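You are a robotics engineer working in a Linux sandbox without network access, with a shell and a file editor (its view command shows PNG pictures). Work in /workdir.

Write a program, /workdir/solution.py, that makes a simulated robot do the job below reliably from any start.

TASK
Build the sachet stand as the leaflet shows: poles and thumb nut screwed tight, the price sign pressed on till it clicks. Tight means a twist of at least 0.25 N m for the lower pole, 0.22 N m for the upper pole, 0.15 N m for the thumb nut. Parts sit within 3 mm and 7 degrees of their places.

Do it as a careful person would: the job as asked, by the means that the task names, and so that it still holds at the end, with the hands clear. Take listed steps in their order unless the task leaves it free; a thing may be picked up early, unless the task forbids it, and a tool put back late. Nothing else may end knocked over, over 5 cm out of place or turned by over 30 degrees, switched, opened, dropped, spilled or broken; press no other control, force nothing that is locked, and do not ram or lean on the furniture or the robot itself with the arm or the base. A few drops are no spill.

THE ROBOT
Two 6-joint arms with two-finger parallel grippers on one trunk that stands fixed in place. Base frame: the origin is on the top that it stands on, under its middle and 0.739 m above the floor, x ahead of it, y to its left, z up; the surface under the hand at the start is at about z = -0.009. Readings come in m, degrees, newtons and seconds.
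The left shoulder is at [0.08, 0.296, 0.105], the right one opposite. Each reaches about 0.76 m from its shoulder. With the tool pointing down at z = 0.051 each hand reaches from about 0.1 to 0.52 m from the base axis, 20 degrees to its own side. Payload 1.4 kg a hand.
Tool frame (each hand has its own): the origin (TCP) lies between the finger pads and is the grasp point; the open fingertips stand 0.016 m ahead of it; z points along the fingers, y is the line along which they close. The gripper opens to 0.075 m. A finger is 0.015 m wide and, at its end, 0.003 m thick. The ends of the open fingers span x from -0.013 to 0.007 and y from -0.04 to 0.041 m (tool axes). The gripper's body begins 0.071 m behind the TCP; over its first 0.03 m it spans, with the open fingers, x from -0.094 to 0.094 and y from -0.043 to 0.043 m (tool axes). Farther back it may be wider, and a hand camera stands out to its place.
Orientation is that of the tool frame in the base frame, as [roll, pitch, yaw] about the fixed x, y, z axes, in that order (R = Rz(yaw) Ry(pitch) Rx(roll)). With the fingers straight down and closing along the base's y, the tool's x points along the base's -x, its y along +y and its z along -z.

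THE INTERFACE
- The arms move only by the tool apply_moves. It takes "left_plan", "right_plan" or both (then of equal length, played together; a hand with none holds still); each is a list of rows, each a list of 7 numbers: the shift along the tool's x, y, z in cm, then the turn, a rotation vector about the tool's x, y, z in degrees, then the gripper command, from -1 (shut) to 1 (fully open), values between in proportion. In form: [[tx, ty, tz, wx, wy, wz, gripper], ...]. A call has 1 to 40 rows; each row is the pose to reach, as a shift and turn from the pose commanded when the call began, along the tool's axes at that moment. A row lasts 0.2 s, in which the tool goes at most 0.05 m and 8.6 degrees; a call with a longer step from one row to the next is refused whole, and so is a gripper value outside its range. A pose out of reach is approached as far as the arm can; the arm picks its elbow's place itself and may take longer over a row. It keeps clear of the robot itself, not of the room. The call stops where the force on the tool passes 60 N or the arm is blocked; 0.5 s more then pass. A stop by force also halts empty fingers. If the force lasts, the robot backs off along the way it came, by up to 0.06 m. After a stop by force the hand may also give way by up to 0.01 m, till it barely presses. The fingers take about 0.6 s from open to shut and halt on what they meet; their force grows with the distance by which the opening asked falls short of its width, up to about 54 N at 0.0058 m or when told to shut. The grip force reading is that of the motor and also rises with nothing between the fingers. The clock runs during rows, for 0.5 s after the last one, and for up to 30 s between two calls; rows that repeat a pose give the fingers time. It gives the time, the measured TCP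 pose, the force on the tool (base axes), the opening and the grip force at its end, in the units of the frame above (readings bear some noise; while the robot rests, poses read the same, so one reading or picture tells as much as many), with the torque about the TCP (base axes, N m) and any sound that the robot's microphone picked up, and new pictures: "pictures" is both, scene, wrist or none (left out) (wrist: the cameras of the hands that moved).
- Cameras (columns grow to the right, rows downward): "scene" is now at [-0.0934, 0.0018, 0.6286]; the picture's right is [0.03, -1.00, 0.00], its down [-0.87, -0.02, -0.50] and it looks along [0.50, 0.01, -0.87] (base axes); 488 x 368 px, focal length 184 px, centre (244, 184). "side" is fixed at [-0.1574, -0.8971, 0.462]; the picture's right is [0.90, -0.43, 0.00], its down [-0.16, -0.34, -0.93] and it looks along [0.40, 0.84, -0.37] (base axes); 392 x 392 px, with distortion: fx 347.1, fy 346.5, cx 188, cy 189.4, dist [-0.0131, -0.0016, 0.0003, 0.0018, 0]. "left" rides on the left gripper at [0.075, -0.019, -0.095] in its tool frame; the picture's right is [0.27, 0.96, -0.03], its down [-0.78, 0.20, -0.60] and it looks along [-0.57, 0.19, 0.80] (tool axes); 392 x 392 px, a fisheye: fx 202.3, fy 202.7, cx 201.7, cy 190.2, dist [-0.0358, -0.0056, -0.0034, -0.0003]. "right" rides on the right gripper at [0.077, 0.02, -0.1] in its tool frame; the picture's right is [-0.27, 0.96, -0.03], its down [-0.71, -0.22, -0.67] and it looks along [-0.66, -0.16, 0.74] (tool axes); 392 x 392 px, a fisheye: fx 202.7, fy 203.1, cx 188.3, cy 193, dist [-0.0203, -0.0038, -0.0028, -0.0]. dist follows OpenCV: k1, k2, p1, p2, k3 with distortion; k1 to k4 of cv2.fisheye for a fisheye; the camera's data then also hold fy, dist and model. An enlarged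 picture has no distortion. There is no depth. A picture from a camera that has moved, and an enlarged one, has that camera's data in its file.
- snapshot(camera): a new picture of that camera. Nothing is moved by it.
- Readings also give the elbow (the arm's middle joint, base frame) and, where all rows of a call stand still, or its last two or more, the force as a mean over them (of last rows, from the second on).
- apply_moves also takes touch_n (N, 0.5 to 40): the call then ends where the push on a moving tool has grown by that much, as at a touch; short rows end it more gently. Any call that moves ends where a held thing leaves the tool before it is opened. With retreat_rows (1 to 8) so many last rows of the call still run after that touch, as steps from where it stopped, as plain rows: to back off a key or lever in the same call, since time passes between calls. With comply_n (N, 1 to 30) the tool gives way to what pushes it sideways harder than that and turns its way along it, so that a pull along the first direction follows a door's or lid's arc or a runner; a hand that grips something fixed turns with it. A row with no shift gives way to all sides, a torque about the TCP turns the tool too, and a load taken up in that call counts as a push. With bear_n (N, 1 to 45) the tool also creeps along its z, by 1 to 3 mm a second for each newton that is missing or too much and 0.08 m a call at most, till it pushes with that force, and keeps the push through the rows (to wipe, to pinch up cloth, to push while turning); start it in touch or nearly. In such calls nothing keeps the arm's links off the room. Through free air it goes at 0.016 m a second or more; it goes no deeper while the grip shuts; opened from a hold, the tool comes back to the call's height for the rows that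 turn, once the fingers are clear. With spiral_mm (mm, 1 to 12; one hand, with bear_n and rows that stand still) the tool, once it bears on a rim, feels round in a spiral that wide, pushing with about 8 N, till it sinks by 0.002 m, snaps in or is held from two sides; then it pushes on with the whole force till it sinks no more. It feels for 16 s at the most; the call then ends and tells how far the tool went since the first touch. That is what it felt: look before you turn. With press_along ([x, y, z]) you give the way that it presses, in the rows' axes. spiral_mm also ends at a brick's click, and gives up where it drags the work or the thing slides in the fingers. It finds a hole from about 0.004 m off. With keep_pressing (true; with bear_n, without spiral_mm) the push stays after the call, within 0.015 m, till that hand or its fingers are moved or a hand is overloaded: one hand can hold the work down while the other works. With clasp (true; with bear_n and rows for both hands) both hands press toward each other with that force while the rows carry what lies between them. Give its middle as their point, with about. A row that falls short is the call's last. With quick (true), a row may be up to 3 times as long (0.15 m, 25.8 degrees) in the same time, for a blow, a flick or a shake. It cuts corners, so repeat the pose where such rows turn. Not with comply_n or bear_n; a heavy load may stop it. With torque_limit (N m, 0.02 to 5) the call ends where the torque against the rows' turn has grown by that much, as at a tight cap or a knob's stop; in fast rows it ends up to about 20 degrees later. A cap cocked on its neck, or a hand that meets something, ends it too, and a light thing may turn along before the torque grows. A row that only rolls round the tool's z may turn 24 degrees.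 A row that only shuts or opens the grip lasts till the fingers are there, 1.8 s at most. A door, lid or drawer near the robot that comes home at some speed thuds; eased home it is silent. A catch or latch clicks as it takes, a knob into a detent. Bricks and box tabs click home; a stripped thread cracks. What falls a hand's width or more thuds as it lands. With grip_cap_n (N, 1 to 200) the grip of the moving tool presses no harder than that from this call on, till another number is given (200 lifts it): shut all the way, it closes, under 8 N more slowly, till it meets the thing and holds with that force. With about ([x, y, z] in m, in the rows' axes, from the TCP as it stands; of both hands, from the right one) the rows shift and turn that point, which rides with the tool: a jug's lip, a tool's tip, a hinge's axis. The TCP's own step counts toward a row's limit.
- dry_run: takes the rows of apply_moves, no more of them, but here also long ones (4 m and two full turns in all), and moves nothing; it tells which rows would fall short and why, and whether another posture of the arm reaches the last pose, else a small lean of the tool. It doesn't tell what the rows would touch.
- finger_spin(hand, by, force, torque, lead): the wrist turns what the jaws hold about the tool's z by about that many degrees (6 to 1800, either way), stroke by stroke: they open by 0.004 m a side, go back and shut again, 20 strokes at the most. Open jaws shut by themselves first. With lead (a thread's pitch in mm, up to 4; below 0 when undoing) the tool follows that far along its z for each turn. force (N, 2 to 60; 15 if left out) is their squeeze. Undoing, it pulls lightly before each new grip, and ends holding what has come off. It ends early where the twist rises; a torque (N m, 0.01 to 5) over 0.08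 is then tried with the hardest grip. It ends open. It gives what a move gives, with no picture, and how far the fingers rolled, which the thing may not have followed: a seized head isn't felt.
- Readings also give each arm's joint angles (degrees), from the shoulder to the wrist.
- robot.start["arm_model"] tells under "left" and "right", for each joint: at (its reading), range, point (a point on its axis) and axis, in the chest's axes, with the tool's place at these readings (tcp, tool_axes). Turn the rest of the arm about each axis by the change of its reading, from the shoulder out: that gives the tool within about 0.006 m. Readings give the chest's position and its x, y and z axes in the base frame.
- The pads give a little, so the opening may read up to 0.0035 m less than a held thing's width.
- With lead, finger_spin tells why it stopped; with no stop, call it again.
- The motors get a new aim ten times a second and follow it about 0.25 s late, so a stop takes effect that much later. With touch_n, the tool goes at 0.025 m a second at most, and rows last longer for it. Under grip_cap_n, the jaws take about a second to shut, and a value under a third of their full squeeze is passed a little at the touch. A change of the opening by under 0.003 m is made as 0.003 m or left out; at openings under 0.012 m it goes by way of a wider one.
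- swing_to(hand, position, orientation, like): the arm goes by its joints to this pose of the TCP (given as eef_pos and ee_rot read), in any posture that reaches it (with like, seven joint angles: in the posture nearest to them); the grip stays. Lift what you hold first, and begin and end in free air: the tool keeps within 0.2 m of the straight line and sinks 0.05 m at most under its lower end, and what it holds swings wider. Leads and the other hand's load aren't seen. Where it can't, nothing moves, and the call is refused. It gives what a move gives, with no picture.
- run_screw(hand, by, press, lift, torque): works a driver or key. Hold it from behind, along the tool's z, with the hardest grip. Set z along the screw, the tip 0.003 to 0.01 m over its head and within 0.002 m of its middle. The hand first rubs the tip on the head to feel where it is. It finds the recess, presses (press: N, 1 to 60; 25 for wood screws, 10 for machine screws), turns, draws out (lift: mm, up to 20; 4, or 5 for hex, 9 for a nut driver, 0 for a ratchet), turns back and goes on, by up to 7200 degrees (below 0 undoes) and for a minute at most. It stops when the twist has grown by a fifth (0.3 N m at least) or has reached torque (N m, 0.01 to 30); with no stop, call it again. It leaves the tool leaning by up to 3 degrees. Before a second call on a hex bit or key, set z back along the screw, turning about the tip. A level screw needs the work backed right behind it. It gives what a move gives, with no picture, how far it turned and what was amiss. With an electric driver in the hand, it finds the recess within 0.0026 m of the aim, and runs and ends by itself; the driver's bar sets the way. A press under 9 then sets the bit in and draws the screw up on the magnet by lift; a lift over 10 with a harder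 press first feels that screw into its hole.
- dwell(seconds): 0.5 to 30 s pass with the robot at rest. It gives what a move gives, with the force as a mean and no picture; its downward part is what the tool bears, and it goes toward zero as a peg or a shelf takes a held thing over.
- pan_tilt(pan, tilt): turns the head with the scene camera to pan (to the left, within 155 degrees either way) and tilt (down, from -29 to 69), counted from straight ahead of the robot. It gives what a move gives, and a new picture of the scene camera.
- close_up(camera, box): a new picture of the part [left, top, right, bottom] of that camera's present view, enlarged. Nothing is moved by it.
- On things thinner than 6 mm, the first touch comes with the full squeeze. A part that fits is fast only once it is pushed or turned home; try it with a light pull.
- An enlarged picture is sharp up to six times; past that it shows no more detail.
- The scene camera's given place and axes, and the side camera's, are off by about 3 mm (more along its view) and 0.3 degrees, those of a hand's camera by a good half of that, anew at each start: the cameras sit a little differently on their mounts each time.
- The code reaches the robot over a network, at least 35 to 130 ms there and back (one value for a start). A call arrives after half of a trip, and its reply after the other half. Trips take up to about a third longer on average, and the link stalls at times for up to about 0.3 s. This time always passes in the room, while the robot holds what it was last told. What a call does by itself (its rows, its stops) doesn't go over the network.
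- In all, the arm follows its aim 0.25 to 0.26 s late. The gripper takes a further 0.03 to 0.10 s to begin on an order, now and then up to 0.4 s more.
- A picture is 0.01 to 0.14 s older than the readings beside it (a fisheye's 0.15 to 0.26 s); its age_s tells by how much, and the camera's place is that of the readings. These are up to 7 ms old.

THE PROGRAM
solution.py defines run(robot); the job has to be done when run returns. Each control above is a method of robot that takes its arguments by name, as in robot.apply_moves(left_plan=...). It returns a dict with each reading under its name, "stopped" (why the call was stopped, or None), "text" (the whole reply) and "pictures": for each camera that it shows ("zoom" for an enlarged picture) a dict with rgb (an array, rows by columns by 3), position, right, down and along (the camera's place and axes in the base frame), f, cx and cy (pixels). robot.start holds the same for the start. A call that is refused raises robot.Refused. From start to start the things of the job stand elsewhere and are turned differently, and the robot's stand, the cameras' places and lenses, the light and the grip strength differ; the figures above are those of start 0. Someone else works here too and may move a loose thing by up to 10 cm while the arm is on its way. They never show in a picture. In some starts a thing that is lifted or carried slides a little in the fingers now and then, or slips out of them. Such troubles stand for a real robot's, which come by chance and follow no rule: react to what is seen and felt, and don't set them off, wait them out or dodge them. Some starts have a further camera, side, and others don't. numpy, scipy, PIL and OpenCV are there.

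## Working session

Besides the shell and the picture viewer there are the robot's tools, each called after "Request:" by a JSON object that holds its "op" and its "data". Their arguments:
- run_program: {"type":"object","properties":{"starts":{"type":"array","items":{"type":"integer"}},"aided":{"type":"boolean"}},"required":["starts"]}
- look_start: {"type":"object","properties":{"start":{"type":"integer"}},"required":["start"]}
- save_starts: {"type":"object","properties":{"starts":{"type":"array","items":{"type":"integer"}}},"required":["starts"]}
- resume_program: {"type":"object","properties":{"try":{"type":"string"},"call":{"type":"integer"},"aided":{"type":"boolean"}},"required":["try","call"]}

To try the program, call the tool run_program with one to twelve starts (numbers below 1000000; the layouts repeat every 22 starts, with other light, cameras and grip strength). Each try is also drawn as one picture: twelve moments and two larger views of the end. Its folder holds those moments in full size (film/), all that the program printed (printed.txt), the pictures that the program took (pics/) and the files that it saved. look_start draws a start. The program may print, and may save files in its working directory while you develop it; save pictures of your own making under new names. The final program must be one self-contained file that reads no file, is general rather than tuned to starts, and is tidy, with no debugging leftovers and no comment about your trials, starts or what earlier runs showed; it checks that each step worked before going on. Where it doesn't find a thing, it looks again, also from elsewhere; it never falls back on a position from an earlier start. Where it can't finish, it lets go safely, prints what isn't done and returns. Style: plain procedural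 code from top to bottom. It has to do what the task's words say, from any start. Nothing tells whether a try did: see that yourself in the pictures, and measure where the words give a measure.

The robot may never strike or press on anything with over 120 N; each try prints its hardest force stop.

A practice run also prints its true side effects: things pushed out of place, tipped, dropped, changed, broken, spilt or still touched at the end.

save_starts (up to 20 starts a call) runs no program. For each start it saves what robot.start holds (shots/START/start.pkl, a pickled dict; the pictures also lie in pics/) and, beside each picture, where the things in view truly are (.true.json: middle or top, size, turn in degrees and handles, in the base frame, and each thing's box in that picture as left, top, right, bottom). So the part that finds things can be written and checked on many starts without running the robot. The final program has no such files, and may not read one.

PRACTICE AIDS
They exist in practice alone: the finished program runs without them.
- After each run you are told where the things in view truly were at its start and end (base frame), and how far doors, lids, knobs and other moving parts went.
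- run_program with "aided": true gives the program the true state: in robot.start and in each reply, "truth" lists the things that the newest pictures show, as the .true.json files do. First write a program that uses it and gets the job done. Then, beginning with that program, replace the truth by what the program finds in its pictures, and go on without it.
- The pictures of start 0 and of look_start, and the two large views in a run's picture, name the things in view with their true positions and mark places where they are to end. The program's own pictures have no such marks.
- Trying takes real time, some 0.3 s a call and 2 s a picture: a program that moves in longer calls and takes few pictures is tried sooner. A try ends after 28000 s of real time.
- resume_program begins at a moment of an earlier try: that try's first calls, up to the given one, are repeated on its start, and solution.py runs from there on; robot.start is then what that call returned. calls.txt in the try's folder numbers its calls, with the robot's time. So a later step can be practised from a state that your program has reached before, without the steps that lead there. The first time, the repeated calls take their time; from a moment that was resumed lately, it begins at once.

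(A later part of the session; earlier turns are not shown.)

```bash
cd /workdir && cat src/g_handling.py
```

```text
# ---------------------------------------------------------------- handling

HELD = spread((2, 0.3, 2), (1, 5, 1))


def named(name):
    return next(part for part in W.parts if part.name == name)


def up(height):
    return shift(0, 0, height)


def trace(arm, tools, rest=1, **options):
    """Lead the tool through these true poses, one a row, after the fingers have got to their opening."""
    path = joints_for(arm.base.pose, np.array(tools))
    if np.isnan(path).any():
        return False
    sense, arm.sense = arm.sense, np.clip(arm.sense + (path[-1] - true_joints(arm, arm.q)) / 0.3, -1, 1)
    path, arm.sense = [read_joints(arm, q) for q in path], sense
    return follow(arm, [arm.q] * (arm.grip != arm.gripped) + path, rest, **options)


def glide(arm, goal, stride=0.008, rest=1, **options):
    """Move the tool in a straight line to a true pose."""
    start = where(arm)
    step = gap(start, goal)
    count = int(max(norm(step[:3]) / stride, norm(step[3:]) / (4 * DEG))) + 1
    return trace(arm, [nudged(start, step * k / count) for k in range(1, count + 1)], rest, **options)


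def settle(arm, goal, tolerance):
    """Correct what friction has left of the way to the goal. False if the tool stays far off."""
    for _ in range(2):
        if norm(gap(where(arm), goal)[:3]) > tolerance:
            glide(arm, goal)
    return norm(gap(where(arm), goal)[:3]) < 3 * tolerance


def set_opening(arm, width):
    arm.grip = float(np.clip(2 * width / 0.075 - 1, -1, 1))


def work_fingers(arm, width, **options):
    set_opening(arm, width)
    send(arm, [arm.aim] * 2, **options)


def pinch(x, z, azimuth, tilt, depth):
    """Tool pose in a part's frame: the fingers close across the point (x, 0, z), which lies depth beyond the TCP (mm)."""
    return shift(x * MM, 0, z * MM) @ turn("z", azimuth) @ turn("y", 180 - tilt) @ shift(0, 0, -depth * MM)


def low_pinch(x, azimuth, tilt, depth, gap_mm):
    """A pinch whose fingertips stay so far above the part's underside."""
    return pinch(x, gap_mm + (16 - depth) * np.cos(tilt * DEG) + 7 * abs(np.sin(tilt * DEG)), azimuth, tilt, depth)


def rate(arm, tools, spared, opening, *others):
    """How good each tool pose is, together with its others, from the distance to joint stops and obstacles; below 0 if it won't do."""
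    q = joints_for(arm.base.pose, np.array([tools, *others]))
    margin = joint_margin(q - W.x[arm.offset]).min(0)
    for barred in arm.barred:
        margin[np.abs(q - barred).max(2).min(0) < 9] = 0
    score, able = np.full(len(tools), -1.0), np.flatnonzero(margin > 2.5)
    if len(able):
        room, floor, own = (value.reshape(len(q), -1).min(0) for value in
                            clearance(arm, q[:, able].reshape(-1, 6), obstacles(arm, spared, True), opening, load=False))
        ease = np.minimum(margin[able], 12) / 12 + 1 - np.abs(q[0, able, 4:]).sum(1) / 250
        space = np.minimum(np.minimum(room, (own + 0.012) * 0.3), 0.015) / 0.005
        score[able] = np.where(floor > 0, space + np.where(space > 0.1, ease, 0.9), -1)
    return score


def all_round(grasps):
    return (turn("z", np.arange(0, 360, 15))[:, None] @ np.array(grasps)).reshape(-1, 4, 4)


def grasps_of(part):
    """Every way to take the part off the table as it lies."""
    lean, tilts = quarters(tilt_of(part, where(part))), (-40, -30, -15, 0, 20, 40)
    if part.name == "hook":
        nubs = [pinch(66.75 * size(), (17.8 + 3.75 * abs(np.tan(tilt * DEG))) * size() + 0.9, 90 * side, tilt * side, 16)
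                for side in (-1, 1) for tilt in (-lean * np.array([0.54, 0.6]) if lean else (-45, -25, 0, 25, 45))]
        if not lean:
            bars = np.array([low_pinch(x, azimuth, tilt, 8, 3) for x in (16, 25, 37, 50) for azimuth in (0, 180) for tilt in tilts])
            to_head = distance_to([(np.eye(4), part.kind.solids[0], size())], carry(bars, FINGER_BEADS[:, :3])) - FINGER_BEADS[:, 3]
            return np.r_[nubs, bars[to_head.min(1) > 3 * MM]]
        flank = up(8.9 * MM * size()) @ turn("x", -lean)
        return np.array(nubs + [flank @ pinch(35, 0, azimuth, tilt, 14.5) for azimuth in (0, 180) for tilt in (-25, 0, 25)])
    if part.name.endswith("pole"):
        aslant = [pinch(2 * np.sign(tilt), 56, 0, tilt, 11) for tilt in (-60, -55, -50, 55, 60, 65)]
        across = [pinch(0, z, 0, side + tilt, 11.5) for z in (25, 45) for side in (-90, 90) for tilt in (-30, -10, 10, 30)]
        return all_round([pinch(0, 58, 0, tilt, 8) for tilt in ((0, 15, 30) if part.name == "lower pole" else (35,))] + aslant + across)
    if lean == 90:
        return all_round([pinch(0, part.kind.height / 2 / MM, 0, side + tilt, 11) for side in (-90, 90) for tilt in tilts])
    return inverse(tipped(part, lean)) @ all_round([low_pinch(0, 0, tilt, 11, max(1.5, part.kind.height / MM - 15)) for tilt in tilts])


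def span(part):
    """How wide the fingers open for the part."""
    return min(0.075, width_of(part) + 0.018)


def rate_grasps(arm, part, poses, grasps):
    """Scores, poses by grasps, for taking the part where it would lie. A hook's small nub is the second choice."""
    poses = np.reshape(poses, (-1, 1, 4, 4))
    tools = poses @ grasps
    slope = np.abs(tools[..., 2, 1])
    score, level = np.full(slope.shape, -1.0), (slope < (0.5 if part.awry else 0.3 if part.name.endswith("pole") else 0.1)) & (tools[..., 2, 2] < -0.35)
    score[level] = rate(arm, tools[level], [part], span(part), standoff(part, poses, tools, 0.05)[level], up(0.035) @ tools[level])
    return score * (1 - slope) * (1 - 0.6 * (part.name == "hook") * (poses[..., 2, 2] > 0.995) * np.abs(grasps[:, 0, 1]))


def free_places(part, count):
    """Poses on bare table, between the arms, where there is room for the part."""
    spots = W.random.uniform([0.15, -0.32, 0], [0.42, 0.32, 0], (20 * count, 3))
    room = distance_to(things([part]) + MAST, carry(where(W.table), spots + [0, 0, 0.005])) - part.kind.radius
    spots = spots[np.argsort(-np.minimum(room, 0.02), kind="stable")[:count]]
    return np.array([where(W.table) @ shift(*spot) @ turn("z", W.random.uniform(0, 360)) for spot in spots])


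def best_transfer(part, pose, places, worth):
    """The best way to move the part from a pose to each of the places, as (score, arm, grasp, place), best first."""
    options, grasps = [], grasps_of(part)
    for arm in W.arms:
        here = rate_grasps(arm, part, pose, grasps)[0]
        some = [k for k in np.argsort(-here - W.random.uniform(0, 1, len(here)))[:16] if here[k] > 0]
        if some:
            there = np.minimum(rate_grasps(arm, part, places, grasps[some]), worth[:, None])
            score = np.minimum(there, here[some] + there / 10 - 0.1)
            options += [(row.max(), arm, grasps[some[row.argmax()]], place) for row, place in zip(score, places) if row.max() > 0]
    return sorted(options, key=lambda option: -option[0])


def plan_transfer(part, arm, finals):
    """The first move of those that bring the part upright to where the arm can take it by one of the final grasps."""
    lean, goals = quarters(tilt_of(part, where(part))), free_places(part, 200)
    short = 0 if part.name.endswith("pole") else 12 if part.name == "hook" or lean == 180 else 25
    worth = np.maximum(rate_grasps(arm, part, goals @ tipped(part, 0), finals[::1 + len(finals) // 9]).max(1), 2.1 * bool(lean))
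    goals, worth = goals[worth > 2] @ tipped(part, lean - np.sign(lean) * (90 - short)), worth[worth > 2]
    options = best_transfer(part, where(part), goals, worth)[:1]
    if options and options[0][0] > 3.3:
        return options[0]
    halts = free_places(part, 60) @ tipped(part, lean)
    for score, mover, grasp, place in best_transfer(part, where(part), halts, np.full(len(halts), 9))[:30]:
        if options and max(option[0] for option in options) >= min(score - 1, 3.2):
            break
        options += [(min(score, onward[0]) - 1, mover, grasp, place) for onward in best_transfer(part, place, goals, worth)[:1]]
    return max(options, key=lambda option: option[0], default=None)


def go_to(arm, tool):
    """Travel to a true pose; one that can't be got to is barred from then on."""
    q = joints_for(arm.base.pose, tool)
    if joint_margin(q) < -8:
        return False
    if not travel(arm, q):
        arm.barred.append(q)
        return False
    return True


def check_grip(arm, part):
    """See how the part sits in the fingers, where it may have slid. False if it has left them."""
    if not holds(arm, part):
        return lose(part)
    loosen(part, HELD / 5)
    if not look(arm.camera, part, draws=4):
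        look(arm.camera, part, 3 * HELD, 30)
    return True


def slid(part):
    """Whether the held part has moved so far in the fingers that it has to be taken anew."""
    off = gap(np.eye(4), part.pose @ part.grasp)
    return norm(off[:3]) > 5 * MM or part.pose[:3, 2] @ part.grasp[2, :3] < np.cos(9 * DEG)


def let_go(arm, part):
    """Take the load off the arm, then open the fingers: first a little, so that they steady the part, then wide."""
    send(arm, [read_pose(W.reply, arm.name)] * 2)
    work_fingers(arm, max(width_of(part) + 4 * MM, 0.0125))
    work_fingers(arm, span(part))


def pick(arm, part, grasp):
    """Take the part off the table by this grasp and lift it."""
    part.grasp, part.rest = grasp, resting(part, where(part))
    set_opening(arm, span(part))
    if not go_to(arm, standoff(part, where(part), where(part) @ grasp, 0.05)):
        return False
    seen = look(arm.camera, part, draws=6) is not False
    if seen:
        glide(arm, standoff(part, where(part), where(part) @ grasp, 0.02), rest=2)
    if not seen or not look(arm.camera, part, draws=2):
        arm.barred.append(true_joints(arm, arm.q))
        return refute(part)
    glide(arm, where(part) @ grasp, 0.005)
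    if not settle(arm, where(part) @ grasp, 1.2 * MM):
        arm.barred.append(true_joints(arm, arm.q))
        return False
    work_fingers(arm, 0)
    attach(part, arm, spread((0.7, 0.8, 0.5), 0.8))
    off = gap(np.eye(4), part.pose @ grasp)
    part.pose, part.play = nudged(np.eye(4), off * [1, 0, 1, 0, 1, 0]) @ inverse(grasp), HELD
    if not holds(arm, part):
        arm.barred.append(true_joints(arm, arm.q))
        work_fingers(arm, span(part))
    glide(arm, up(0.035) @ where(arm), rest=2)
    return check_grip(arm, part)


def set_down(arm, part, place):
    """Put the held part on the table at this pose and take the hand away."""
    if not go_to(arm, up(0.03) @ place @ inverse(part.pose)) or not check_grip(arm, part):
        return False
    look(W.scene, part)
    glide(arm, up(0.005) @ place @ inverse(part.pose))
    glide(arm, up(-0.002) @ place @ inverse(part.pose), 0.002, free=False)
    lean = tilt_of(part, place)
    place = shift(*(where(part) - place)[:2, 3], 0) @ place @ inverse(tipped(part, lean)) @ tipped(part, quarters(lean))
    let_go(arm, part)
    reset(part, W.table, inverse(where(W.table)) @ place, spread((2, 2, 0.2), (0.1, 0.1, 3)))
    part.play, part.awry = LYING, False
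    glide(arm, standoff(part, place, where(arm), 0.05), rest=2)
    return not 5 < abs(lean) < 45 and look(arm.camera, part, draws=6) or lose(part)


def standoff(part, poses, tools, distance):
    """Tool poses so far short of a grasp: back along the fingers for a standing pole or a fallen hook, else straight up."""
    level = poses[..., 2:3, 2:3] > 0.5
    return np.where(level if part.name.endswith("pole") else ~level & (part.name == "hook"), tools @ up(-1.4 * distance), up(distance) @ tools)


def width_of(part):
    """The width that the fingers take, by the part's latest grasp."""
    return (np.abs(part.grasp[:3, 1]) @ [6.5 * MM, 7.5 * MM, 17.8 * MM] if part.name == "hook" else 2 * part.kind.solids[0].half[0]) * size()


def holds(arm, part):
    return part.parent is arm and abs(arm.opening + 1.5 * MM - width_of(part)) < 3.5 * MM


def lose(part):
    """The part is no longer where it was thought to be."""
    attach(part, W.table, spread(0, 0))
    part.found, part.lost, part.play = False, True, LYING
    return False


def refute(part):
    """The part has turned out not to lie where it was seen."""
    part.refuted.append(place_of(part, relation(part, W.table)[0]))
    return lose(part)


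def fetch(arm, part, finals):
    """Get the part into the arm's hand by one of the final grasps, after moving it about on the table if need be."""
    if part.parent is arm and check_grip(arm, part) and not slid(part):
        return True
    remedies, least = [drag, drag, make_room] * 3, 1
    for _ in range(24):
        if not all(map(put_away, W.arms)) or not (part.found or search(part)):
            return False
        if not part.sure:
            examine(part)
        scores = rate_grasps(arm, part, where(part), finals)[0] - 9 * (where(part)[2, 2] < 0.5)
        plan = None if scores.max() > 2.2 else plan_transfer(part, arm, finals)
        if scores.max() > max(0, plan[0] if plan else 0):
            plan = scores.max(), arm, finals[scores.argmax()], None
        if plan and plan[0] > least and carry_out(part, *plan):
            if plan[3] is None and part.parent is arm and not slid(part):
                return True
        elif remedies:
            dbg('PLAN', part.name, 'none', plan and plan[0], remedies[0].__name__)
            remedies.pop(0)(part)
            least = 0
        else:
            return refute(part)
    return False


def carry_out(part, score, arm, grasp, place):
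    """Pick the part up by a grasp, and set it down at the place if there is one. False if the robot won't go there."""
    dbg('PLAN', part.name, round(score, 1), arm.name, grasp[2, 2].round(2), place is not None and np.r_[place[:3, 3], place[2, 2]])
    poses = [where(part)] + [place] * (place is not None)
    able = park(other_arm(arm)) and all(allowed(arm, standoff(part, T, T @ grasp, z)) for T in poses for z in (0, 0.05))
    if able and recheck(poses) and pick(arm, part, grasp) and place is not None:
        set_down(arm, part, place)
    return able


def make_room(part):
    """Move the nearest loose part that may be in the way to another spot."""
    def away(poses):
        return norm(poses[..., :2, 3] - place_of(part, where(part))[:2], axis=-1)

    for other in sorted(loose_parts(), key=lambda other: away(where(other))):
        if other is not part and away(where(other)) < 0.19:
            places = free_places(other, 100) @ tipped(other, quarters(tilt_of(other, where(other))))
            for plan in best_transfer(other, where(other), places, 9 * (away(places) > 0.22))[:1]:
                carry_out(other, *plan)
                return


def plan_drags(part):
    """Ways to draw a part that is not tall to where it can be grasped, as (score, arm, the tool touching its top, shift), best first."""
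    corners = carry(scaled(where(part)), part.kind.corners)
    top = carry(scaled(where(part)), part.kind.solids[0].corners)
    tools = turn("z", W.random.uniform(0, 360, 600)) @ turn("y", W.random.uniform(120, 180, 600)) @ turn("z", W.random.uniform(0, 360, 600))
    tips = carry(tools, np.array([(x, y, 16) for x in (-5, 6) for y in (-2, 2)]) * MM)
    tools[:, :3, 3] = np.r_[top[:, :2].mean(0), top[:, 2].max()] - tips[np.arange(len(tips)), tips[..., 2].argmin(1)]
    plans = []
    for way in ring(0.07, 0, 12)[1:] if np.ptp(top[:, 2]) < 0.065 else []:
        room = distance_to(things([part]) + MAST, np.r_[corners, (corners + corners.mean(0)) / 2] + np.linspace(0, way, 9)[:, None]).min(1)
        if room.min() > min(room[0] - 1 * MM, 4 * MM):
            worth = max(rate_grasps(arm, part, shift(*way) @ where(part), grasps_of(part)).max() for arm in W.arms)
            starts = tools[tools[:, :3, 2] @ way < 0.01]
            for arm in W.arms * int(worth > 1):
                scores = rate(arm, starts, [part], 0, up(0.03) @ starts, shift(*way / 2) @ starts, shift(*way) @ starts)
                plans.append((min(scores.max(), worth) * (1 + worth / 10), arm, starts[scores.argmax()], shift(*way)))
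    return sorted((plan for plan in plans if plan[0] > 0), key=lambda plan: -plan[0])


def drag(part):
    """Draw a part that can't be grasped where it lies onto open table, with the shut fingertips resting on it."""
    for score, arm, tool, way in plan_drags(part)[:1]:
        dbg('PLAN drag', part.name, score, arm.name, way[:2, 3], tool[2, :3])
        touch = inverse(where(part)) @ tool
        set_opening(arm, 0)
        if park(other_arm(arm)) and allowed(arm, tool) and go_to(arm, up(0.03) @ tool):
            if look(arm.camera, part, draws=6) is not False:
                glide(arm, up(-5 * MM) @ where(part) @ touch, 0.003, free=False)
                glide(arm, way @ up(-5 * MM) @ where(part) @ touch, 0.003, free=False)
                glide(arm, up(0.04) @ where(arm))
            lose(part)


def loose_parts():
    return [part for part in W.parts if part.found and part.parent is W.table and part.name != "foot"]


def put_away(arm):
    """Set down whatever the arm holds, the way it lay, on any bare spot that the arm can get to."""
    for part in W.parts:
        for _ in range(6):
            if part.parent is arm and check_grip(arm, part):
                places = free_places(part, 150) @ part.rest
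                place = places[rate_grasps(arm, part, places, part.grasp[None]).argmax()]
                if allowed(arm, place @ part.grasp):
                    set_down(arm, part, place)
    return not any(part.parent is arm for part in W.parts)


def recheck(poses):
    """Look whether the loose parts near these poses, and the tall one, are still where they were; search for one that isn't."""
    for part in loose_parts():
        before = where(part)
        near = min(norm((before - pose)[:2, 3]) for pose in poses) < 0.13
        if (near or part.name == "upper pole") and in_sight(W.scene, part) > 0.7 and look(W.scene, part, draws=2) is False and not part.faint:
            lose(part)
            part.faint = search(part) and norm((where(part) - before)[:3, 3]) < 0.01
            return False
    return True


def tilt_of(part, pose):
    """By how many degrees a part in this pose has tipped over; a hook does so to one side or the other."""
    return heading(pose[2, [2, 1]]) if part.name == "hook" else np.degrees(np.arccos(pose[2, 2].clip(-1, 1)))


def quarters(angle):
    return 90 * round(angle / 90)
```

```bash
cd /workdir && cat src/d_vision.py
```

```text
# ---------------------------------------------------------------- seeing

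def developed(camera, picture):
    """An enlarged picture with its colour cast taken out."""
    rgb = picture["rgb"].astype(np.float32)
    grey = rgb[::4, ::4].reshape(-1, 3)
    grey = grey[(grey.min(1) > np.maximum(40, 0.68 * grey.max(1))) & (grey.max(1) < 240)]
    if len(grey) > 100:
        rgb *= np.median(grey.mean(1, keepdims=True) / grey, axis=0)
    return Record(camera=camera, rgb=rgb, f=picture["f"], centre=np.array([picture["cx"], picture["cy"]]) - 0.5, slopes={})


def pixels_of(view, points):
    return view.centre + view.f * points[:, :2] / np.maximum(points[:, 2:], 0.01)


def rays_of(view, pixels):
    return np.c_[(pixels - view.centre) / view.f, np.ones(len(pixels))]


def lens_pixels(camera, points):
    """Where points, given in a camera's axes, lie in its whole picture."""
    lens, flat = camera.lens, np.maximum(np.hypot(points[:, 0], points[:, 1]), 1e-9)
    angle = np.minimum(np.arctan2(flat, points[:, 2]), 1.45)
    if lens.get("model") == "fisheye":
        out = angle * (1 + sum(k * angle ** (2 * n + 2) for n, k in enumerate(lens["dist"])))
    else:
        out = np.tan(angle)
    return [lens["cx"], lens["cy"]] + lens["f"] * points[:, :2] * (out / flat)[:, None]


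def hue_of(colour):
    return HUES.get(colour, colour)


def tint(rgb, colour):
    """How strongly each pixel has the colour, from 0 to about 1, whatever its brightness. Brass is white where it glints."""
    hue, saturation, value = cv2.split(cv2.cvtColor(rgb, cv2.COLOR_RGB2HSV))
    middle, width = HUES[colour]
    level = saturation * value / (value + 25) * np.clip((width - np.abs(wrapped(hue - middle))) / 8, 0, 1)
    return np.maximum(level, np.clip((value - 215) / 45, 0, 0.7)) if colour == "brass" else level


def slopes(view, colour, shrink):
    """Downhill gradient of a colour's tint, or else of the brightness without its soft shades, in the picture made smaller."""
    key = colour if colour in HUES else "grey", shrink
    if key not in view.slopes:
        rgb = cv2.resize(view.rgb, None, fx=1 / shrink, fy=1 / shrink, interpolation=cv2.INTER_AREA)
        rgb = cv2.GaussianBlur(rgb, (0, 0), 0.9)
        level = tint(rgb, colour) if colour in HUES else np.log(rgb.mean(2) + 25)
        slope = np.dstack([cv2.Sobel(level, -1, 1, 0), cv2.Sobel(level, -1, 0, 1)]) / -8
        if colour not in HUES:
            soft = cv2.GaussianBlur(slope, (0, 0), 3)
            slope -= np.clip(soft, np.minimum(slope, 0), np.maximum(slope, 0))
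        view.slopes[key] = slope
    return view.slopes[key]


def response(view, edges, pixels, shrink):
    """Slope across each edge at its pixels (edges x tries x 2), and how much that looks like the edge (0 to 1)."""
    at = ((pixels + 0.5) / shrink - 0.5).astype(np.float32)
    slope = cv2.remap(slopes(view, edges.colour, shrink), at, None, cv2.INTER_LINEAR)
    if edges.mark.any():
        slope[edges.mark] = cv2.remap(slopes(view, "grey", shrink), at[edges.mark], None, cv2.INTER_LINEAR)
    across = slope[..., 0] * edges.normal[:, :1] + slope[..., 1] * edges.normal[:, 1:]
    falling, rising = {"white": (1, 0.5), "steel": (1, 1)}.get(edges.colour, (1, 0))
    weight = np.where(edges.mark[:, None], 1, np.where(across > 0, falling, rising)).astype(np.float32)
    floor = np.where(edges.mark | (edges.colour not in HUES), 0.005, 0.03).astype(np.float32)[:, None]
    return np.abs(across) * weight, weight * (across ** 2 / (slope[..., 0] ** 2 + slope[..., 1] ** 2 + floor ** 2)) ** 1.5


def scaled(T):
    return T @ np.diag([size(), size(), size(), 1])


def entry_depth(planes, rays):
    """Depth at which each ray from the origin enters a convex body; infinite where it misses."""
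    slope = rays @ planes[:, :3].T
    depth = -planes[:, 3] / np.where(slope == 0, 1e-12, slope)
    enters, leaves = np.where(slope < 0, depth, 0).max(1), np.where(slope >= 0, depth, np.inf).min(1)
    return np.where(enters < leaves, enters, np.inf)


def blockers(camera, spared):
    """The arms and the known parts, as (pose, bodies, colour)."""
    bodies = [(scaled(where(part)), part.kind.bodies, part.kind.colour) for part in W.parts if part.found and part is not spared]
    for arm in W.arms:
        links = link_poses(arm.base.pose, true_joints(arm, arm.q))
        bodies.append((links[5], hand_solids(round(arm.opening / MM), 1.5 if camera is arm.camera else 3), None))
        bodies += [(links[k], [body], None) for k, body in ARM_SOLIDS if k < 2 or camera is not arm.camera]
    return bodies


def screens(camera, part, seen_at):
    """What could hide the part from the camera: (planes in the camera's axes, whether it has the part's colour)."""
    eye = inverse(where(camera))
    middle = carry(seen_at, part.kind.middle[None])[0]
    half = 1.5 * part.kind.radius * norm(middle) / middle[2] ** 2
    found = []
    for T, solids, colour in blockers(camera, part):
        for body in solids:
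            corners = carry(eye @ T, body.corners)
            off = corners[:, :2] / np.maximum(corners[:, 2:], 0.001) - middle[:2] / middle[2]
            if (off.min(0) < half).all() and (off.max(0) > -half).all():
                found.append((body.planes @ inverse(eye @ T), hue_of(colour) == hue_of(part.kind.colour)))
    return found


def outline(view, shape, T, hiding, count):
    """About so many points on the visible edges of a shape that has the pose T in the camera's axes."""
    X, lines, owners = scaled(T), [], []
    for k, body in enumerate(shape.solids):
        corners = carry(X, body.corners)
        order = cv2.convexHull(pixels_of(view, corners).astype(np.float32), returnPoints=False)[:, 0]
        lines.append(corners[np.r_[order, order[0]]])
        owners += [k] * len(order)
    if T[:3, 2] @ carry(X, np.array([[0, 0, shape.height]]))[0] < -0.25 * norm(T[:3, 3]):
        lines += [carry(X, mark) for mark in shape.marks]
        owners += [-1] * sum(len(mark) - 1 for mark in shape.marks)
    starts, ends = np.vstack([line[:-1] for line in lines]), np.vstack([line[1:] for line in lines])
    along = pixels_of(view, ends) - pixels_of(view, starts)
    length = norm(along, axis=1) + 1e-9
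    marks = np.interp((np.arange(count) + 0.5) / count * length.sum(), np.r_[0, length.cumsum()], np.arange(len(length) + 1))
    k = marks.astype(int)
    points = starts[k] + (marks - k)[:, None] * (ends[k] - starts[k])
    normal, owner = along[k] @ [[0, -1], [1, 0]] / length[k, None], np.array(owners)[k]
    pixels = pixels_of(view, points)
    beside = rays_of(view, pixels + normal * (0.3 * MM * view.f / points[:, 2:]))
    own = np.ones(count, bool)
    for k, body in enumerate(shape.solids):
        depth = entry_depth(body.planes @ inverse(X), beside)
        alike = (owner >= 0) & (shape.colour in HUES)
        own &= (owner == k) | np.where(alike, np.isinf(depth), depth > points[:, 2] - 1.5 * MM)
    shown = own & ((pixels > 3) & (pixels < np.array(view.rgb.shape[1::-1]) - 4)).all(1)
    for planes, alike in hiding:
        depth = entry_depth(planes, beside)
        shown &= np.isinf(depth) if alike else depth > points[:, 2] - 1.5 * MM
    return Record(points=points[shown], pixels=pixels[shown], normal=normal[shown].astype(np.float32),
                  mark=owner[shown] < 0, colour=shape.colour, share=shown.sum() / max(own.sum(), 1), whole=own.sum())


def best_shift(view, edges, covariance):
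    """The shift in the picture, within three standard deviations, that lays the edges best on it, and its score."""
    reach = 3 * np.sqrt(np.diag(covariance))
    shrink = int(np.clip(reach.max() / 20, 1, max(1, np.ptp(edges.pixels, axis=0).max() / 25)))
    steps = [np.arange(-n, n + 1) * 1.5 * shrink for n in np.minimum(reach / (1.5 * shrink), 60).astype(int)]
    shifts = np.stack(np.meshgrid(*steps), -1).reshape(-1, 2)
    distance = ((shifts @ inverse(covariance)) * shifts).sum(1)
    shifts, distance = shifts[distance <= 9], distance[distance <= 9]
    score = response(view, edges, edges.pixels[:, None] + shifts, shrink)[1].mean(0) * (1 - 0.015 * distance)
    return shifts[score.argmax()], score.max()


def edge_rates(view, edges, origin):
    """Pixels by which each edge moves outward per nudge of its part, per change of size and per bloom of the outline."""
    points, normal = edges.points, edges.normal
    push = np.c_[normal, -(normal * points[:, :2]).sum(1) / points[:, 2]] * view.f / points[:, 2:]
    return np.c_[push, np.cross(points - origin, push), (push * (points - origin)).sum(1) / size(), ~edges.mark]


def fit_edges(view, shape, T, covariance, hiding, window):
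    """Pull a shape from the pose T onto the picture's edges, held by the covariance of its pose and size."""
    sizes, axes = np.linalg.eigh(block_diag(covariance, 0.7 ** 2))
    root, step, offsets = axes * np.sqrt(np.maximum(sizes, 0)), np.zeros(8), np.arange(-9, 10)
    for width in (window, max(window / 2, 2.5), 2.5, 1.5):
        pose, shrink, taken = nudged(T, step), max(1, round(width / 3)), np.r_[step[:6], 0, 0]
        edges = outline(view, shape, pose, hiding, 200)
        if len(edges.points) < 12:
            return None
        rates = edge_rates(view, edges, pose[:3, 3])
        tries = (rates @ (step - taken))[:, None] + offsets * shrink
        slope, like = response(view, edges, edges.pixels[:, None] + edges.normal[:, None] * tries[..., None], shrink)
        before, here, after = slope[:, :-2], slope[:, 1:-1], slope[:, 2:]
        like = like[:, 1:-1] * ((here >= before) & (here > after)) * np.sqrt(here / (slope.max(1, keepdims=True) + 1e-6))
        peaks = tries[:, 1:-1] + shrink * np.clip((after - before) / np.maximum(4 * here - 2 * before - 2 * after, 1e-6), -1, 1)
        for narrow in (1, 0.8, 0.65, 0.5):
            weights = like * np.exp(-0.5 * ((peaks - (rates @ (step - taken))[:, None]) / (width * narrow)) ** 2)
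            misfit, weight = peaks[np.arange(len(peaks)), weights.argmax(1)], weights.max(1)
            noise = np.hypot(0.4, 0.1 * MM * view.f / edges.points[:, 2].mean()) * np.sqrt(edges.whole / 16)
            A = rates @ root * np.sqrt(weight)[:, None] / noise
            step = root @ np.linalg.solve(A.T @ A + np.eye(8), A.T @ ((misfit + rates @ taken) * np.sqrt(weight) / noise))
    rows = np.c_[rates[:, [7]], rates[:, :7], misfit + rates[:, :6] @ (taken - step)[:6]] * np.sqrt(weight)[:, None] / noise
    rows = np.linalg.qr(np.r_[rows, np.eye(9)[:1] / 0.7], mode="r")[1:8, 1:]
    return Record(pose=nudged(T, step), rates=rows[:, :7], misfit=rows[:, 7], support=weight.mean(), share=edges.share,
                  edges=edges, weight=weight, found=edges.pixels + edges.normal * misfit[:, None])


def with_size(H):
    return np.r_[H, np.eye(1, len(W.x))]


def match(view, part, play, draws=0):
    """Fit a part that may have moved by its play, from its estimated pose and so many others near that."""
    T, H = relation(part, view.camera)
    H = with_size(H)
    covariance = 2 * H @ W.P @ H.T + H[:, part.slot] @ slack(part, play) @ H[:, part.slot].T
    covariance += np.diag(np.r_[spread(0.3, 0.3), 0] ** 2)
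    middle = carry(scaled(T), part.kind.middle[None])
    if middle[0, 2] < 0.03:
        return None
    hiding = screens(view.camera, part, T)
    cross = Record(points=np.repeat(middle, 2, 0), normal=np.eye(2), mark=np.ones(2, bool))
    rates = edge_rates(view, cross, T[:3, 3])[:, :7]
    scatter = rates @ covariance @ rates.T + np.eye(2)
    gain = covariance @ rates.T @ inverse(scatter)
    steps = np.random.default_rng(0).multivariate_normal(np.zeros(7), covariance, draws + 1, check_valid="ignore")
    steps[0], starts = 0, []
    for step in steps - steps @ rates.T @ gain.T:
        edges = outline(view, part.kind, nudged(T, step), hiding, 90)
        if len(edges.points) >= 8:
            moved, score = best_shift(view, edges, scatter)
            starts.append((score * edges.share ** 0.3, nudged(T, step + gain @ moved)))
    starts.sort(key=lambda start: -start[0])
    window = np.clip(np.sqrt(scatter.trace()) / 2, 3, 9)
    fits = [fit_edges(view, part.kind, pose, covariance, hiding, window) for _, pose in starts[:3]]
    return max(filter(None, fits), key=lambda fit: fit.support * fit.share ** 0.3, default=None)


def measurement(camera, part, fit):
    """A fit as rows for the Kalman filter."""
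    T, H = relation(part, camera)
    blur = fit.rates[:, :6] * spread(0.1 + 0.3 * norm(T[:3, 3]), 0.25)
    if part.kind.colour not in HUES:
        blur = np.c_[2 * blur, fit.rates[:, :3] @ carry(T, part.kind.middle[None])[0] * 0.02]
    whiten = inverse(np.linalg.cholesky(np.eye(7) + blur @ blur.T))
    return whiten @ fit.rates @ with_size(H), whiten @ (fit.misfit + fit.rates[:, :6] @ gap(T, fit.pose))


ARM_SOLIDS = [(0, disc(40, 0, 70, sides=12)), (0, block((-40, 57), (-43, 43), (68, 143))), (1, block((-40, 40), (-45, 45), (0, 305))),
              (2, block((-40, 280), (-42, 42), (-20, 100))), (3, block((-35, 85), (-35, 35), (-110, 35))),
              (5, block((-76, -12), (-32, 32), (-200, -85))), (5, block((-15, 105), (-35, 35), (-135, -95)))]
NEEDED = {"steel": 0.3, "white": 0.3, "blue": 0.38}


def judge(view, part, play=None, draws=0):
    """Measure a part in a picture. True if it is there, False if it is not, None if the picture can't tell."""
    play = part.play if play is None else play
    fit = match(view, part, play, draws)
    if fit is None or fit.share < 0.25:
        return None
    if fit.support < NEEDED.get(part.kind.colour, 0.45):
        return False
    H, misfit = measurement(view.camera, part, fit)
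    if surprise(H, misfit) > 22:
        before = W.P.copy()
        loosen(part, play)
        if surprise(H, misfit) > 45:
            W.P = before
            return False
    absorb(H, misfit)
    return True


def close_up(camera, points, margin):
    """An enlarged picture round points given in the camera's axes, or None if they are out of its view."""
    if np.median(points[:, 2] / norm(points, axis=1)) < 0.5:
        return None
    pixels, whole = lens_pixels(camera, points), np.array(camera.lens["rgb"].shape[1::-1])
    border = margin * camera.lens["f"] / norm(points.mean(0))
    middle, half = (pixels.min(0) + pixels.max(0)) / 2, np.maximum(np.ptp(pixels, axis=0) / 2 + border, whole / 12)
    if (middle < 0).any() or (middle > whole).any():
        return None
    box = np.r_[np.maximum(middle - half, 0), np.minimum(middle + half, whole)].astype(int).tolist()
    return developed(camera, W.robot.close_up(camera=camera.name, box=box)["pictures"]["zoom"])


def in_sight(camera, part):
    """The share of a part's edges that nothing known hides from the camera."""
    T = relation(part, camera)[0]
    middle = carry(scaled(T), part.kind.middle[None])[0]
    if middle[2] < 0.5 * norm(middle):
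        return 0
    blank = Record(f=200, centre=np.array([350, 350]), rgb=np.empty((700, 700, 0)))
    return outline(blank, part.kind, T, screens(camera, part, T), 60).share


def look(camera, part, play=None, draws=0):
    """Take a picture of a part and measure it; the answer is that of judge."""
    if in_sight(camera, part) < 0.25:
        return None
    margin = 3 * MM + 2.5 * max(doubt(part, camera)[:2].max(), (part.play if play is None else play)[:3].max())
    view = close_up(camera, carry(scaled(relation(part, camera)[0]), part.kind.corners), margin)
    return view and judge(view, part, play, draws)
```

```bash
cd /workdir && cat src/a_head.py src/c_estimate.py; cat dev/wrap.py dev/e4.py; cat dv; ls; ls runs* | tail -30
```

```text
"""Builds the sachet stand: collar, two poles, hub, six hooks, cover, thumb nut and price sign.

One Kalman filter holds the poses of all parts together with the errors of both arms and of the cameras.
It is fed by fitting the parts' outlines to enlarged pictures. Poses are 4 x 4 matrices in metres,
joint angles are in degrees, and the drawings of the parts and of the arm are in millimetres.
"""
import contextlib
import itertools
import re
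from types import SimpleNamespace as Record

import cv2
import numpy as np
from scipy.linalg import block_diag
from scipy.spatial import ConvexHull
from scipy.spatial.transform import Rotation

MM, DEG = 0.001, np.pi / 180
inverse, norm = np.linalg.inv, np.linalg.norm
W = Record()


# ---------------------------------------------------------------- the estimate

def spread(shift_mm, turn_deg):
    """Standard deviations of a pose, each given as one number or as three."""
    return np.r_[np.broadcast_to(shift_mm, 3) * MM, np.broadcast_to(turn_deg, 3) * DEG]


def add_unknowns(sigmas):
    first = len(W.x)
    W.x, W.P = np.r_[W.x, np.zeros(len(sigmas))], block_diag(W.P, np.diag(np.square(sigmas)))
    return slice(first, len(W.x))


def add_frame(parent, pose, sigmas, **more):
    """A frame with an uncertain pose in its parent, which is another frame, an arm's tool or None (the base)."""
    W.frames.append(Record(parent=parent, pose=pose, slot=add_unknowns(sigmas), **more))
    return W.frames[-1]


def is_arm(frame):
    return hasattr(frame, "camera")


def size():
    """How large the kit is against its drawings."""
    return 1 + W.x[0]


def joint_errors(arm, q):
    """Matrix that turns the state into the joints' errors: offset, sag under load, backlash and a loose rest."""
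    links = link_poses(arm.nominal, q)
    hand = links[5][:3, 3] + links[5][:3, :3] @ [-0.044, 0, -0.11]
    axes, pivots = joint_axes(links)
    E = np.zeros((6, len(W.x)))
    E[:, arm.offset] = E[:, arm.loose] = np.eye(6)
    E[:, arm.sag] = np.diag(np.cross(hand - pivots, axes)[:, 2])
    E[:, arm.backlash] = np.diag(arm.sense)
    return E


def locate(frame):
    """A frame's pose in the base frame, and its twist about the base's origin per unit of the state."""
    if frame is None:
        return np.eye(4), np.zeros((6, len(W.x)))
    if is_arm(frame):
        E = joint_errors(frame, frame.q)
        base, J = locate(frame.base)
        links = link_poses(base, frame.q + E @ W.x)
        axes, pivots = joint_axes(links)
        return links[5], J + np.c_[np.cross(pivots, axes), axes].T @ E * DEG
    above, J = locate(frame.parent)
    T, R = above @ frame.pose, above[:3, :3]
    J[:, frame.slot] += np.block([[R, np.cross(T[:3, 3], R.T).T], [np.zeros((3, 3)), R]])
    return T, J


def where(frame):
    return locate(frame)[0]


def relation(frame, viewer):
    """The pose of a frame as another sees it, and the nudge of that pose per unit of the state."""
    (T, J), (V, K) = locate(frame), locate(viewer)
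    J -= K
    J[:3] += np.cross(J[3:].T, T[:3, 3]).T
    return inverse(V) @ T, np.r_[V[:3, :3].T @ J[:3], V[:3, :3].T @ J[3:]]


def doubt(frame, viewer):
    H = relation(frame, viewer)[1]
    return np.sqrt(np.abs(np.diag(H @ W.P @ H.T)))


def surprise(H, misfit):
    """Squared Mahalanobis length of a measurement whose rows have unit noise."""
    return misfit @ np.linalg.solve(H @ W.P @ H.T + np.eye(len(H)), misfit)


def absorb(H, misfit):
    """Kalman update with a measurement whose rows have unit noise."""
    gain = np.linalg.solve(H @ W.P @ H.T + np.eye(len(H)), H @ W.P).T
    keep = np.eye(len(W.x)) - gain @ H
    W.x, W.P = W.x + gain @ misfit, keep @ W.P @ keep.T + gain @ gain.T
    for frame in W.frames:
        frame.pose, W.x[frame.slot] = nudged(frame.pose, W.x[frame.slot]), 0


def slack(frame, sigmas):
    """Covariance of a move by these sigmas; what a hand holds turns about the fingertips."""
    root = np.diag(sigmas)
    if is_arm(frame.parent):
        root[:3, 3:] = np.cross(root[3:, 3:], frame.pose[:3, 3]).T
    return root @ root.T


def loosen(frame, sigmas):
    W.P[frame.slot, frame.slot] += slack(frame, sigmas)


def reset(frame, parent, pose, sigmas):
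    frame.parent, frame.pose = parent, pose
    W.P[frame.slot] = W.P[:, frame.slot] = 0
    loosen(frame, sigmas)


def attach(frame, parent, sigmas):
    """From now on the frame rides on this parent; it may have moved by the sigmas in the change."""
    frame.pose, H = relation(frame, parent)
    F = np.eye(len(W.x))
    F[frame.slot] = H
    frame.parent, W.P = parent, F @ W.P @ F.T
    loosen(frame, sigmas)


def note_joints(arm, q):
    """Take a new reading of the joints; what was known of the looseness of a joint fades as it turns."""
    moved = q - arm.q
    arm.q, arm.sense = q, np.clip(arm.sense + moved / 0.3, -1, 1)
    keep = np.ones(len(W.x))
    keep[arm.loose] = np.exp(-np.sqrt(np.abs(moved) / 25))
    W.x, W.P = W.x * keep, W.P * np.outer(keep, keep)
    W.P[arm.loose, arm.loose] += np.diag((1 - keep[arm.loose] ** 2) * LOOSE ** 2)


LOOSE = np.array([0.08, 0.09, 0.09, 0.12, 0.12, 0.12])
LYING = spread((2, 2, 0), (0, 0, 3))


def read_pose(reply, name):
    return pose_from(reply[name + "_eef_pos"], Rotation.from_euler("xyz", reply[name + "_ee_rot"], degrees=True))


def lens_pose(picture):
    return pose_from(picture["position"], Rotation.from_matrix(np.c_[picture["right"], picture["down"], picture["along"]]))


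def begin(robot):
    """Set up the estimate from the first readings."""
    W.robot, W.reply, W.frames, W.arms, W.scenery, W.clutter = robot, robot.start, [], [], [], []
    W.stand_seen, W.clicked = True, False
    W.x, W.P, W.random = np.zeros(1), np.array([[0.04 ** 2]]), np.random.default_rng(0)
    W.table = add_frame(None, shift(0, 0, -0.005), spread((0, 0, 7), 0))
    W.parts = [add_frame(W.table, np.eye(4), LYING, name=name, kind=KINDS[name], found=False, sure=False, faint=False, lost=False,
                         awry=False, refuted=[], play=LYING, grasp=np.eye(4)) for name in [*KINDS] + ["hook"] * 5]
    pictures = robot.start["pictures"]
    W.head = add_frame(None, lens_pose(pictures["scene"]), spread(0, 0))
    W.scene = add_frame(W.head, np.eye(4), spread((3, 3, 5), 0.3), name="scene")
    for name, side in (("left", 1), ("right", -1)):
        arm = Record(name=name, side=side, nominal=shift(0.06, 0.3 * side, 0), aim=read_pose(robot.start, name),
                     sense=np.zeros(6), drag=np.zeros((2, 6)), grip=1.0, gripped=1.0, barred=[], opening=robot.start[name + "_grip_width"],
                     offset=add_unknowns([1.3, 1.2, 1.2, 3, 3, 3]), sag=add_unknowns([0, 1, 1, 1.3, 1.3, 1.3]),
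                     backlash=add_unknowns([0.07] * 6), loose=add_unknowns(LOOSE))
        W.x[arm.sag], W.x[arm.backlash] = [0, 1.2, 0.6, 2.2, 2.2, 2.2], -0.1
        arm.q = joints_for(arm.nominal, arm.aim)
        arm.base = add_frame(None, arm.nominal, spread((9, 7, 5), 0.5))
        arm.camera = add_frame(arm, inverse(arm.aim) @ lens_pose(pictures[name]), spread(2, 0.2), name=name)
        W.arms.append(arm)
    for camera in (W.scene, W.arms[0].camera, W.arms[1].camera):
        camera.lens = pictures[camera.name]

# ======== development wrapper ========
import pickle as _pk, time as _time, traceback as _tb, os as _os
np.set_printoptions(precision=2, suppress=True, linewidth=170)
D = Record(calls=0, zooms=0, log=None, truth={}, fits=0, events=[], t0=_time.time())
NAMES={'stand foot':'foot','collar':'collar','slotted hub':'hub','hook arm':'hook','hub cover':'cover','lower pole':'lower pole','upper pole':'upper pole','thumb nut':'nut','price sign':'sign'}
def dbg(*a):
    if D.log is None: D.log = open('dbg.txt', 'w')
    print('[%d]' % D.calls, *a, file=D.log, flush=True)
_STD = ('t:', 'left_', 'right_', 'chest', 'head', 'left joints', 'right joints')
class Spy:
    def __init__(self, robot):
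        self._r, self.start, self.Refused = robot, robot.start, robot.Refused
    def __getattr__(self, name):
        def call(**kw):
            try: r = getattr(self._r, name)(**kw)
            except self.Refused as e:
                dbg('REFUSED', name, e); raise
            D.calls += 1; D.zooms += name == 'close_up'
            if name not in ('close_up', 'snapshot', 'dry_run'):
                h = kw.get('hand') or ('left' if 'left_plan' in kw else 'right')
                extra = [l for l in r['text'].split('\n') if not l.startswith(_STD)]
                dbg('  ', name, {k: (len(v) if 'plan' in k else np.round(v, 2).tolist() if not isinstance(v, str) else v) for k, v in kw.items()}, 't', r['t'], r[h + '_eef_pos'], 'F', r[h + '_contact_force'], 'M', r[h + '_ft_torque'], 'w', r[h + '_grip_width'], r[h + '_grip_force'], *extra)
                D.events.append(('move', D.calls, {k: v for k, v in r.items() if k not in ('pictures', 'text', 'truth')}, {a.name: a.aim for a in W.arms}, name, kw))
            if name == 'dry_run' and 'every' not in r['text']: dbg('DRY', r['text'][:300].replace('\n', ' '))
            if r.get('truth'): D.last = r['truth']
            return r
        return call
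_match = match
def match(view, part, play, draws=0):
    fit = _match(view, part, play, draws)
    if fit is None:
        dbg('fit', view.camera.name, part.name, None); return fit
    H, m = measurement(view.camera, part, fit)
    g = gap(relation(part, view.camera)[0], fit.pose)
    txt = '%s %s sup %.2f sh %.2f sur %.0f' % (view.camera.name, part.name, fit.support, fit.share, surprise(H, m))
    dbg('fit', txt, 'mm', np.round(g[:3] / MM, 1), 'deg', np.round(g[3:] / DEG, 1))
    D.events.append(('fit', D.calls, view.camera.name, [p is part for p in W.parts].index(True) if any(p is part for p in W.parts) else -1, fit.pose, fit.rates, fit.misfit, fit.support, fit.share, size(), D.zooms - 1, part.name))
    if view.rgb.shape[1] < 500:
        im = np.clip(view.rgb * 1.3, 0, 255).astype(np.uint8)[..., ::-1].copy()
        for u, w in zip(fit.edges.pixels, fit.weight):
            cv2.circle(im, tuple(np.round(u * 16).astype(int).tolist()), 12, (255, 255, 255) if w > 0.3 else (255, 0, 255), -1, cv2.LINE_AA, 4)
        cv2.putText(im, '%d %s' % (D.calls, txt), (2, 12), 0, 0.42, (0, 255, 255), 1, cv2.LINE_AA)
        D.fits += 1; cv2.imwrite('fit_%04d_%03d.jpg' % (D.calls, D.fits % 1000), im)
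    return fit
def checkpoint(name):
    robot, W.robot = W.robot, None
    _pk.dump((D.calls, dict(vars(W))), open('ck_%s.pkl' % name, 'wb')); W.robot = robot
    dbg('CHECKPOINT', name); print(name[:5], D.calls, end='; ')
def restore(robot, path):
    D.base, state = _pk.load(open(path, 'rb')); vars(W).update(state); W.robot = robot; D.calls = D.base
    for p in W.parts: p.kind = KINDS[p.name]; p.refuted = getattr(p, 'refuted', []); p.awry = getattr(p, 'awry', False); p.lost = getattr(p, 'lost', False); p.sure = getattr(p, 'sure', True)
    for a in W.arms: a.gripped = a.grip; a.barred = getattr(a, 'barred', [])
    W.random = np.random.default_rng(0)
def truth(name=None, camera='scene'):
    T = W.robot.snapshot(camera=camera).get('truth', [])
    return [t for t in T if name is None or NAMES.get(t['name']) in name]
def tell(*names):
    for t in truth(names): dbg('TRUTH', t['name'], t['centre'], 'yaw', t['yaw'], 'tilt', t['tilt'], t['foot_top_z'])
def tpose(t, sc):
    k = KINDS[NAMES[t['name']]]; R = turn('z', t['yaw'])
    if t['tilt'] > 45: return shift(*t['centre'][:2], 0.0125 * sc) @ R @ turn('y', 90) @ shift(0, 0, -k.middle[2] * sc)
    return shift(*t['centre'][:2], 0) @ R @ shift(-k.middle[0] * sc, 0, 0)
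def compare(T):
    for p in W.parts:
        c = carry(scaled(where(p)), p.kind.middle[None])[0]
        t = min([t for t in T if NAMES.get(t['name']) == p.name], key=lambda t: norm(c - t['centre']), default=None)
        if t and p.found: dbg('CMP', p.name, np.round((c - t['centre']) / MM, 1), 'yaw %.0f/%.0f' % (heading(where(p)[:, 0]), t['yaw']), 'tilt', t['tilt'])
_run = globals().get('run')
def run(robot):
    try: experiment(Spy(robot))
    except Exception: print(_tb.format_exc()[-200:]); dbg(_tb.format_exc())
    _pk.dump(D.events, open('events.pkl', 'wb')); print('calls', D.calls, 'real s', round(_time.time() - D.t0))
def rel(part, base):
    A, B = where(part), where(base)
    return np.round(np.r_[(A[:3, 3] - B[:3, 3]) / MM, (A[:2, 2] - B[:2, 2]) / DEG, wrapped(heading(A[:, 0]) - heading(B[:, 0]))], 1)
_attempt, _scan, _survey, _search = attempt, scan, survey, search
def attempt(step, what):
    robot, W.robot = W.robot, None; _pk.dump((D.calls, dict(vars(W))), open('ck_%04d.pkl' % D.calls, 'wb')); W.robot = robot
    ok = _attempt(step, what)
    if not ok: print('x', what, D.calls, end='; ')
    return ok
def scan(view, spots, *a):
    robot, W.robot = W.robot, None; W.view = Record(**dict(vars(view), rgb=view.rgb.clip(0, 255).astype(np.uint8), slopes={})); _pk.dump((D.calls, dict(vars(W))), open('scan_%04d.pkl' % D.calls, 'wb')); W.robot = robot; del W.view
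    return _scan(view, spots, *a)
def survey():
    _survey(); compare(truth()); dbg('size', size(), 'table', W.table.pose[2, 3])
def search(part, *a):
    c = D.calls; tell(part.name); ok = _search(part, *a); D.searches = getattr(D, 'searches', 0) + 1
    if D.searches < 8: print('s', part.name, c, int(ok), end='; ')
    assert D.searches < 25
    return ok
def experiment(robot):
    _run(robot)
#!/bin/bash
# dv run from to [pattern]
f=$(ls -d /workdir/runs/$1*|head -1)/dbg.txt
awk -v a=$2 -v b=$3 '{n=substr($1,2)+0; if ($1 ~ /^\[/) k=n; if (k>=a && k<=b) print}' $f | grep -E "${4:-.}" | sed -E "s/apply_moves \{'(l|r)[a-z]*_plan': /mv \1 /; s/  +/ /g; s/, /,/g; s/\[ /[/g; s/ \]/]/g; s/([^0-9])0\.([0-9])/\1.\2/g" | cut -c1-${5:-260}
__pycache__
build.sh
dev
dv
mont.py
par
pics
runs
shots
sim2
solution.py
src
start0
tmp
018_start6
019_start11
019_start3
019_start7
019_start9
020_start22
020_start23
020_start24
020_start25
020_start26
020_start27
020_start28
020_start29
020_start30
020_start31
020_start32
020_start33
021_start25
022_start44
022_start45
022_start46
022_start47
022_start48
022_start49
022_start50
022_start51
022_start52
022_start53
022_start54
022_start55
```

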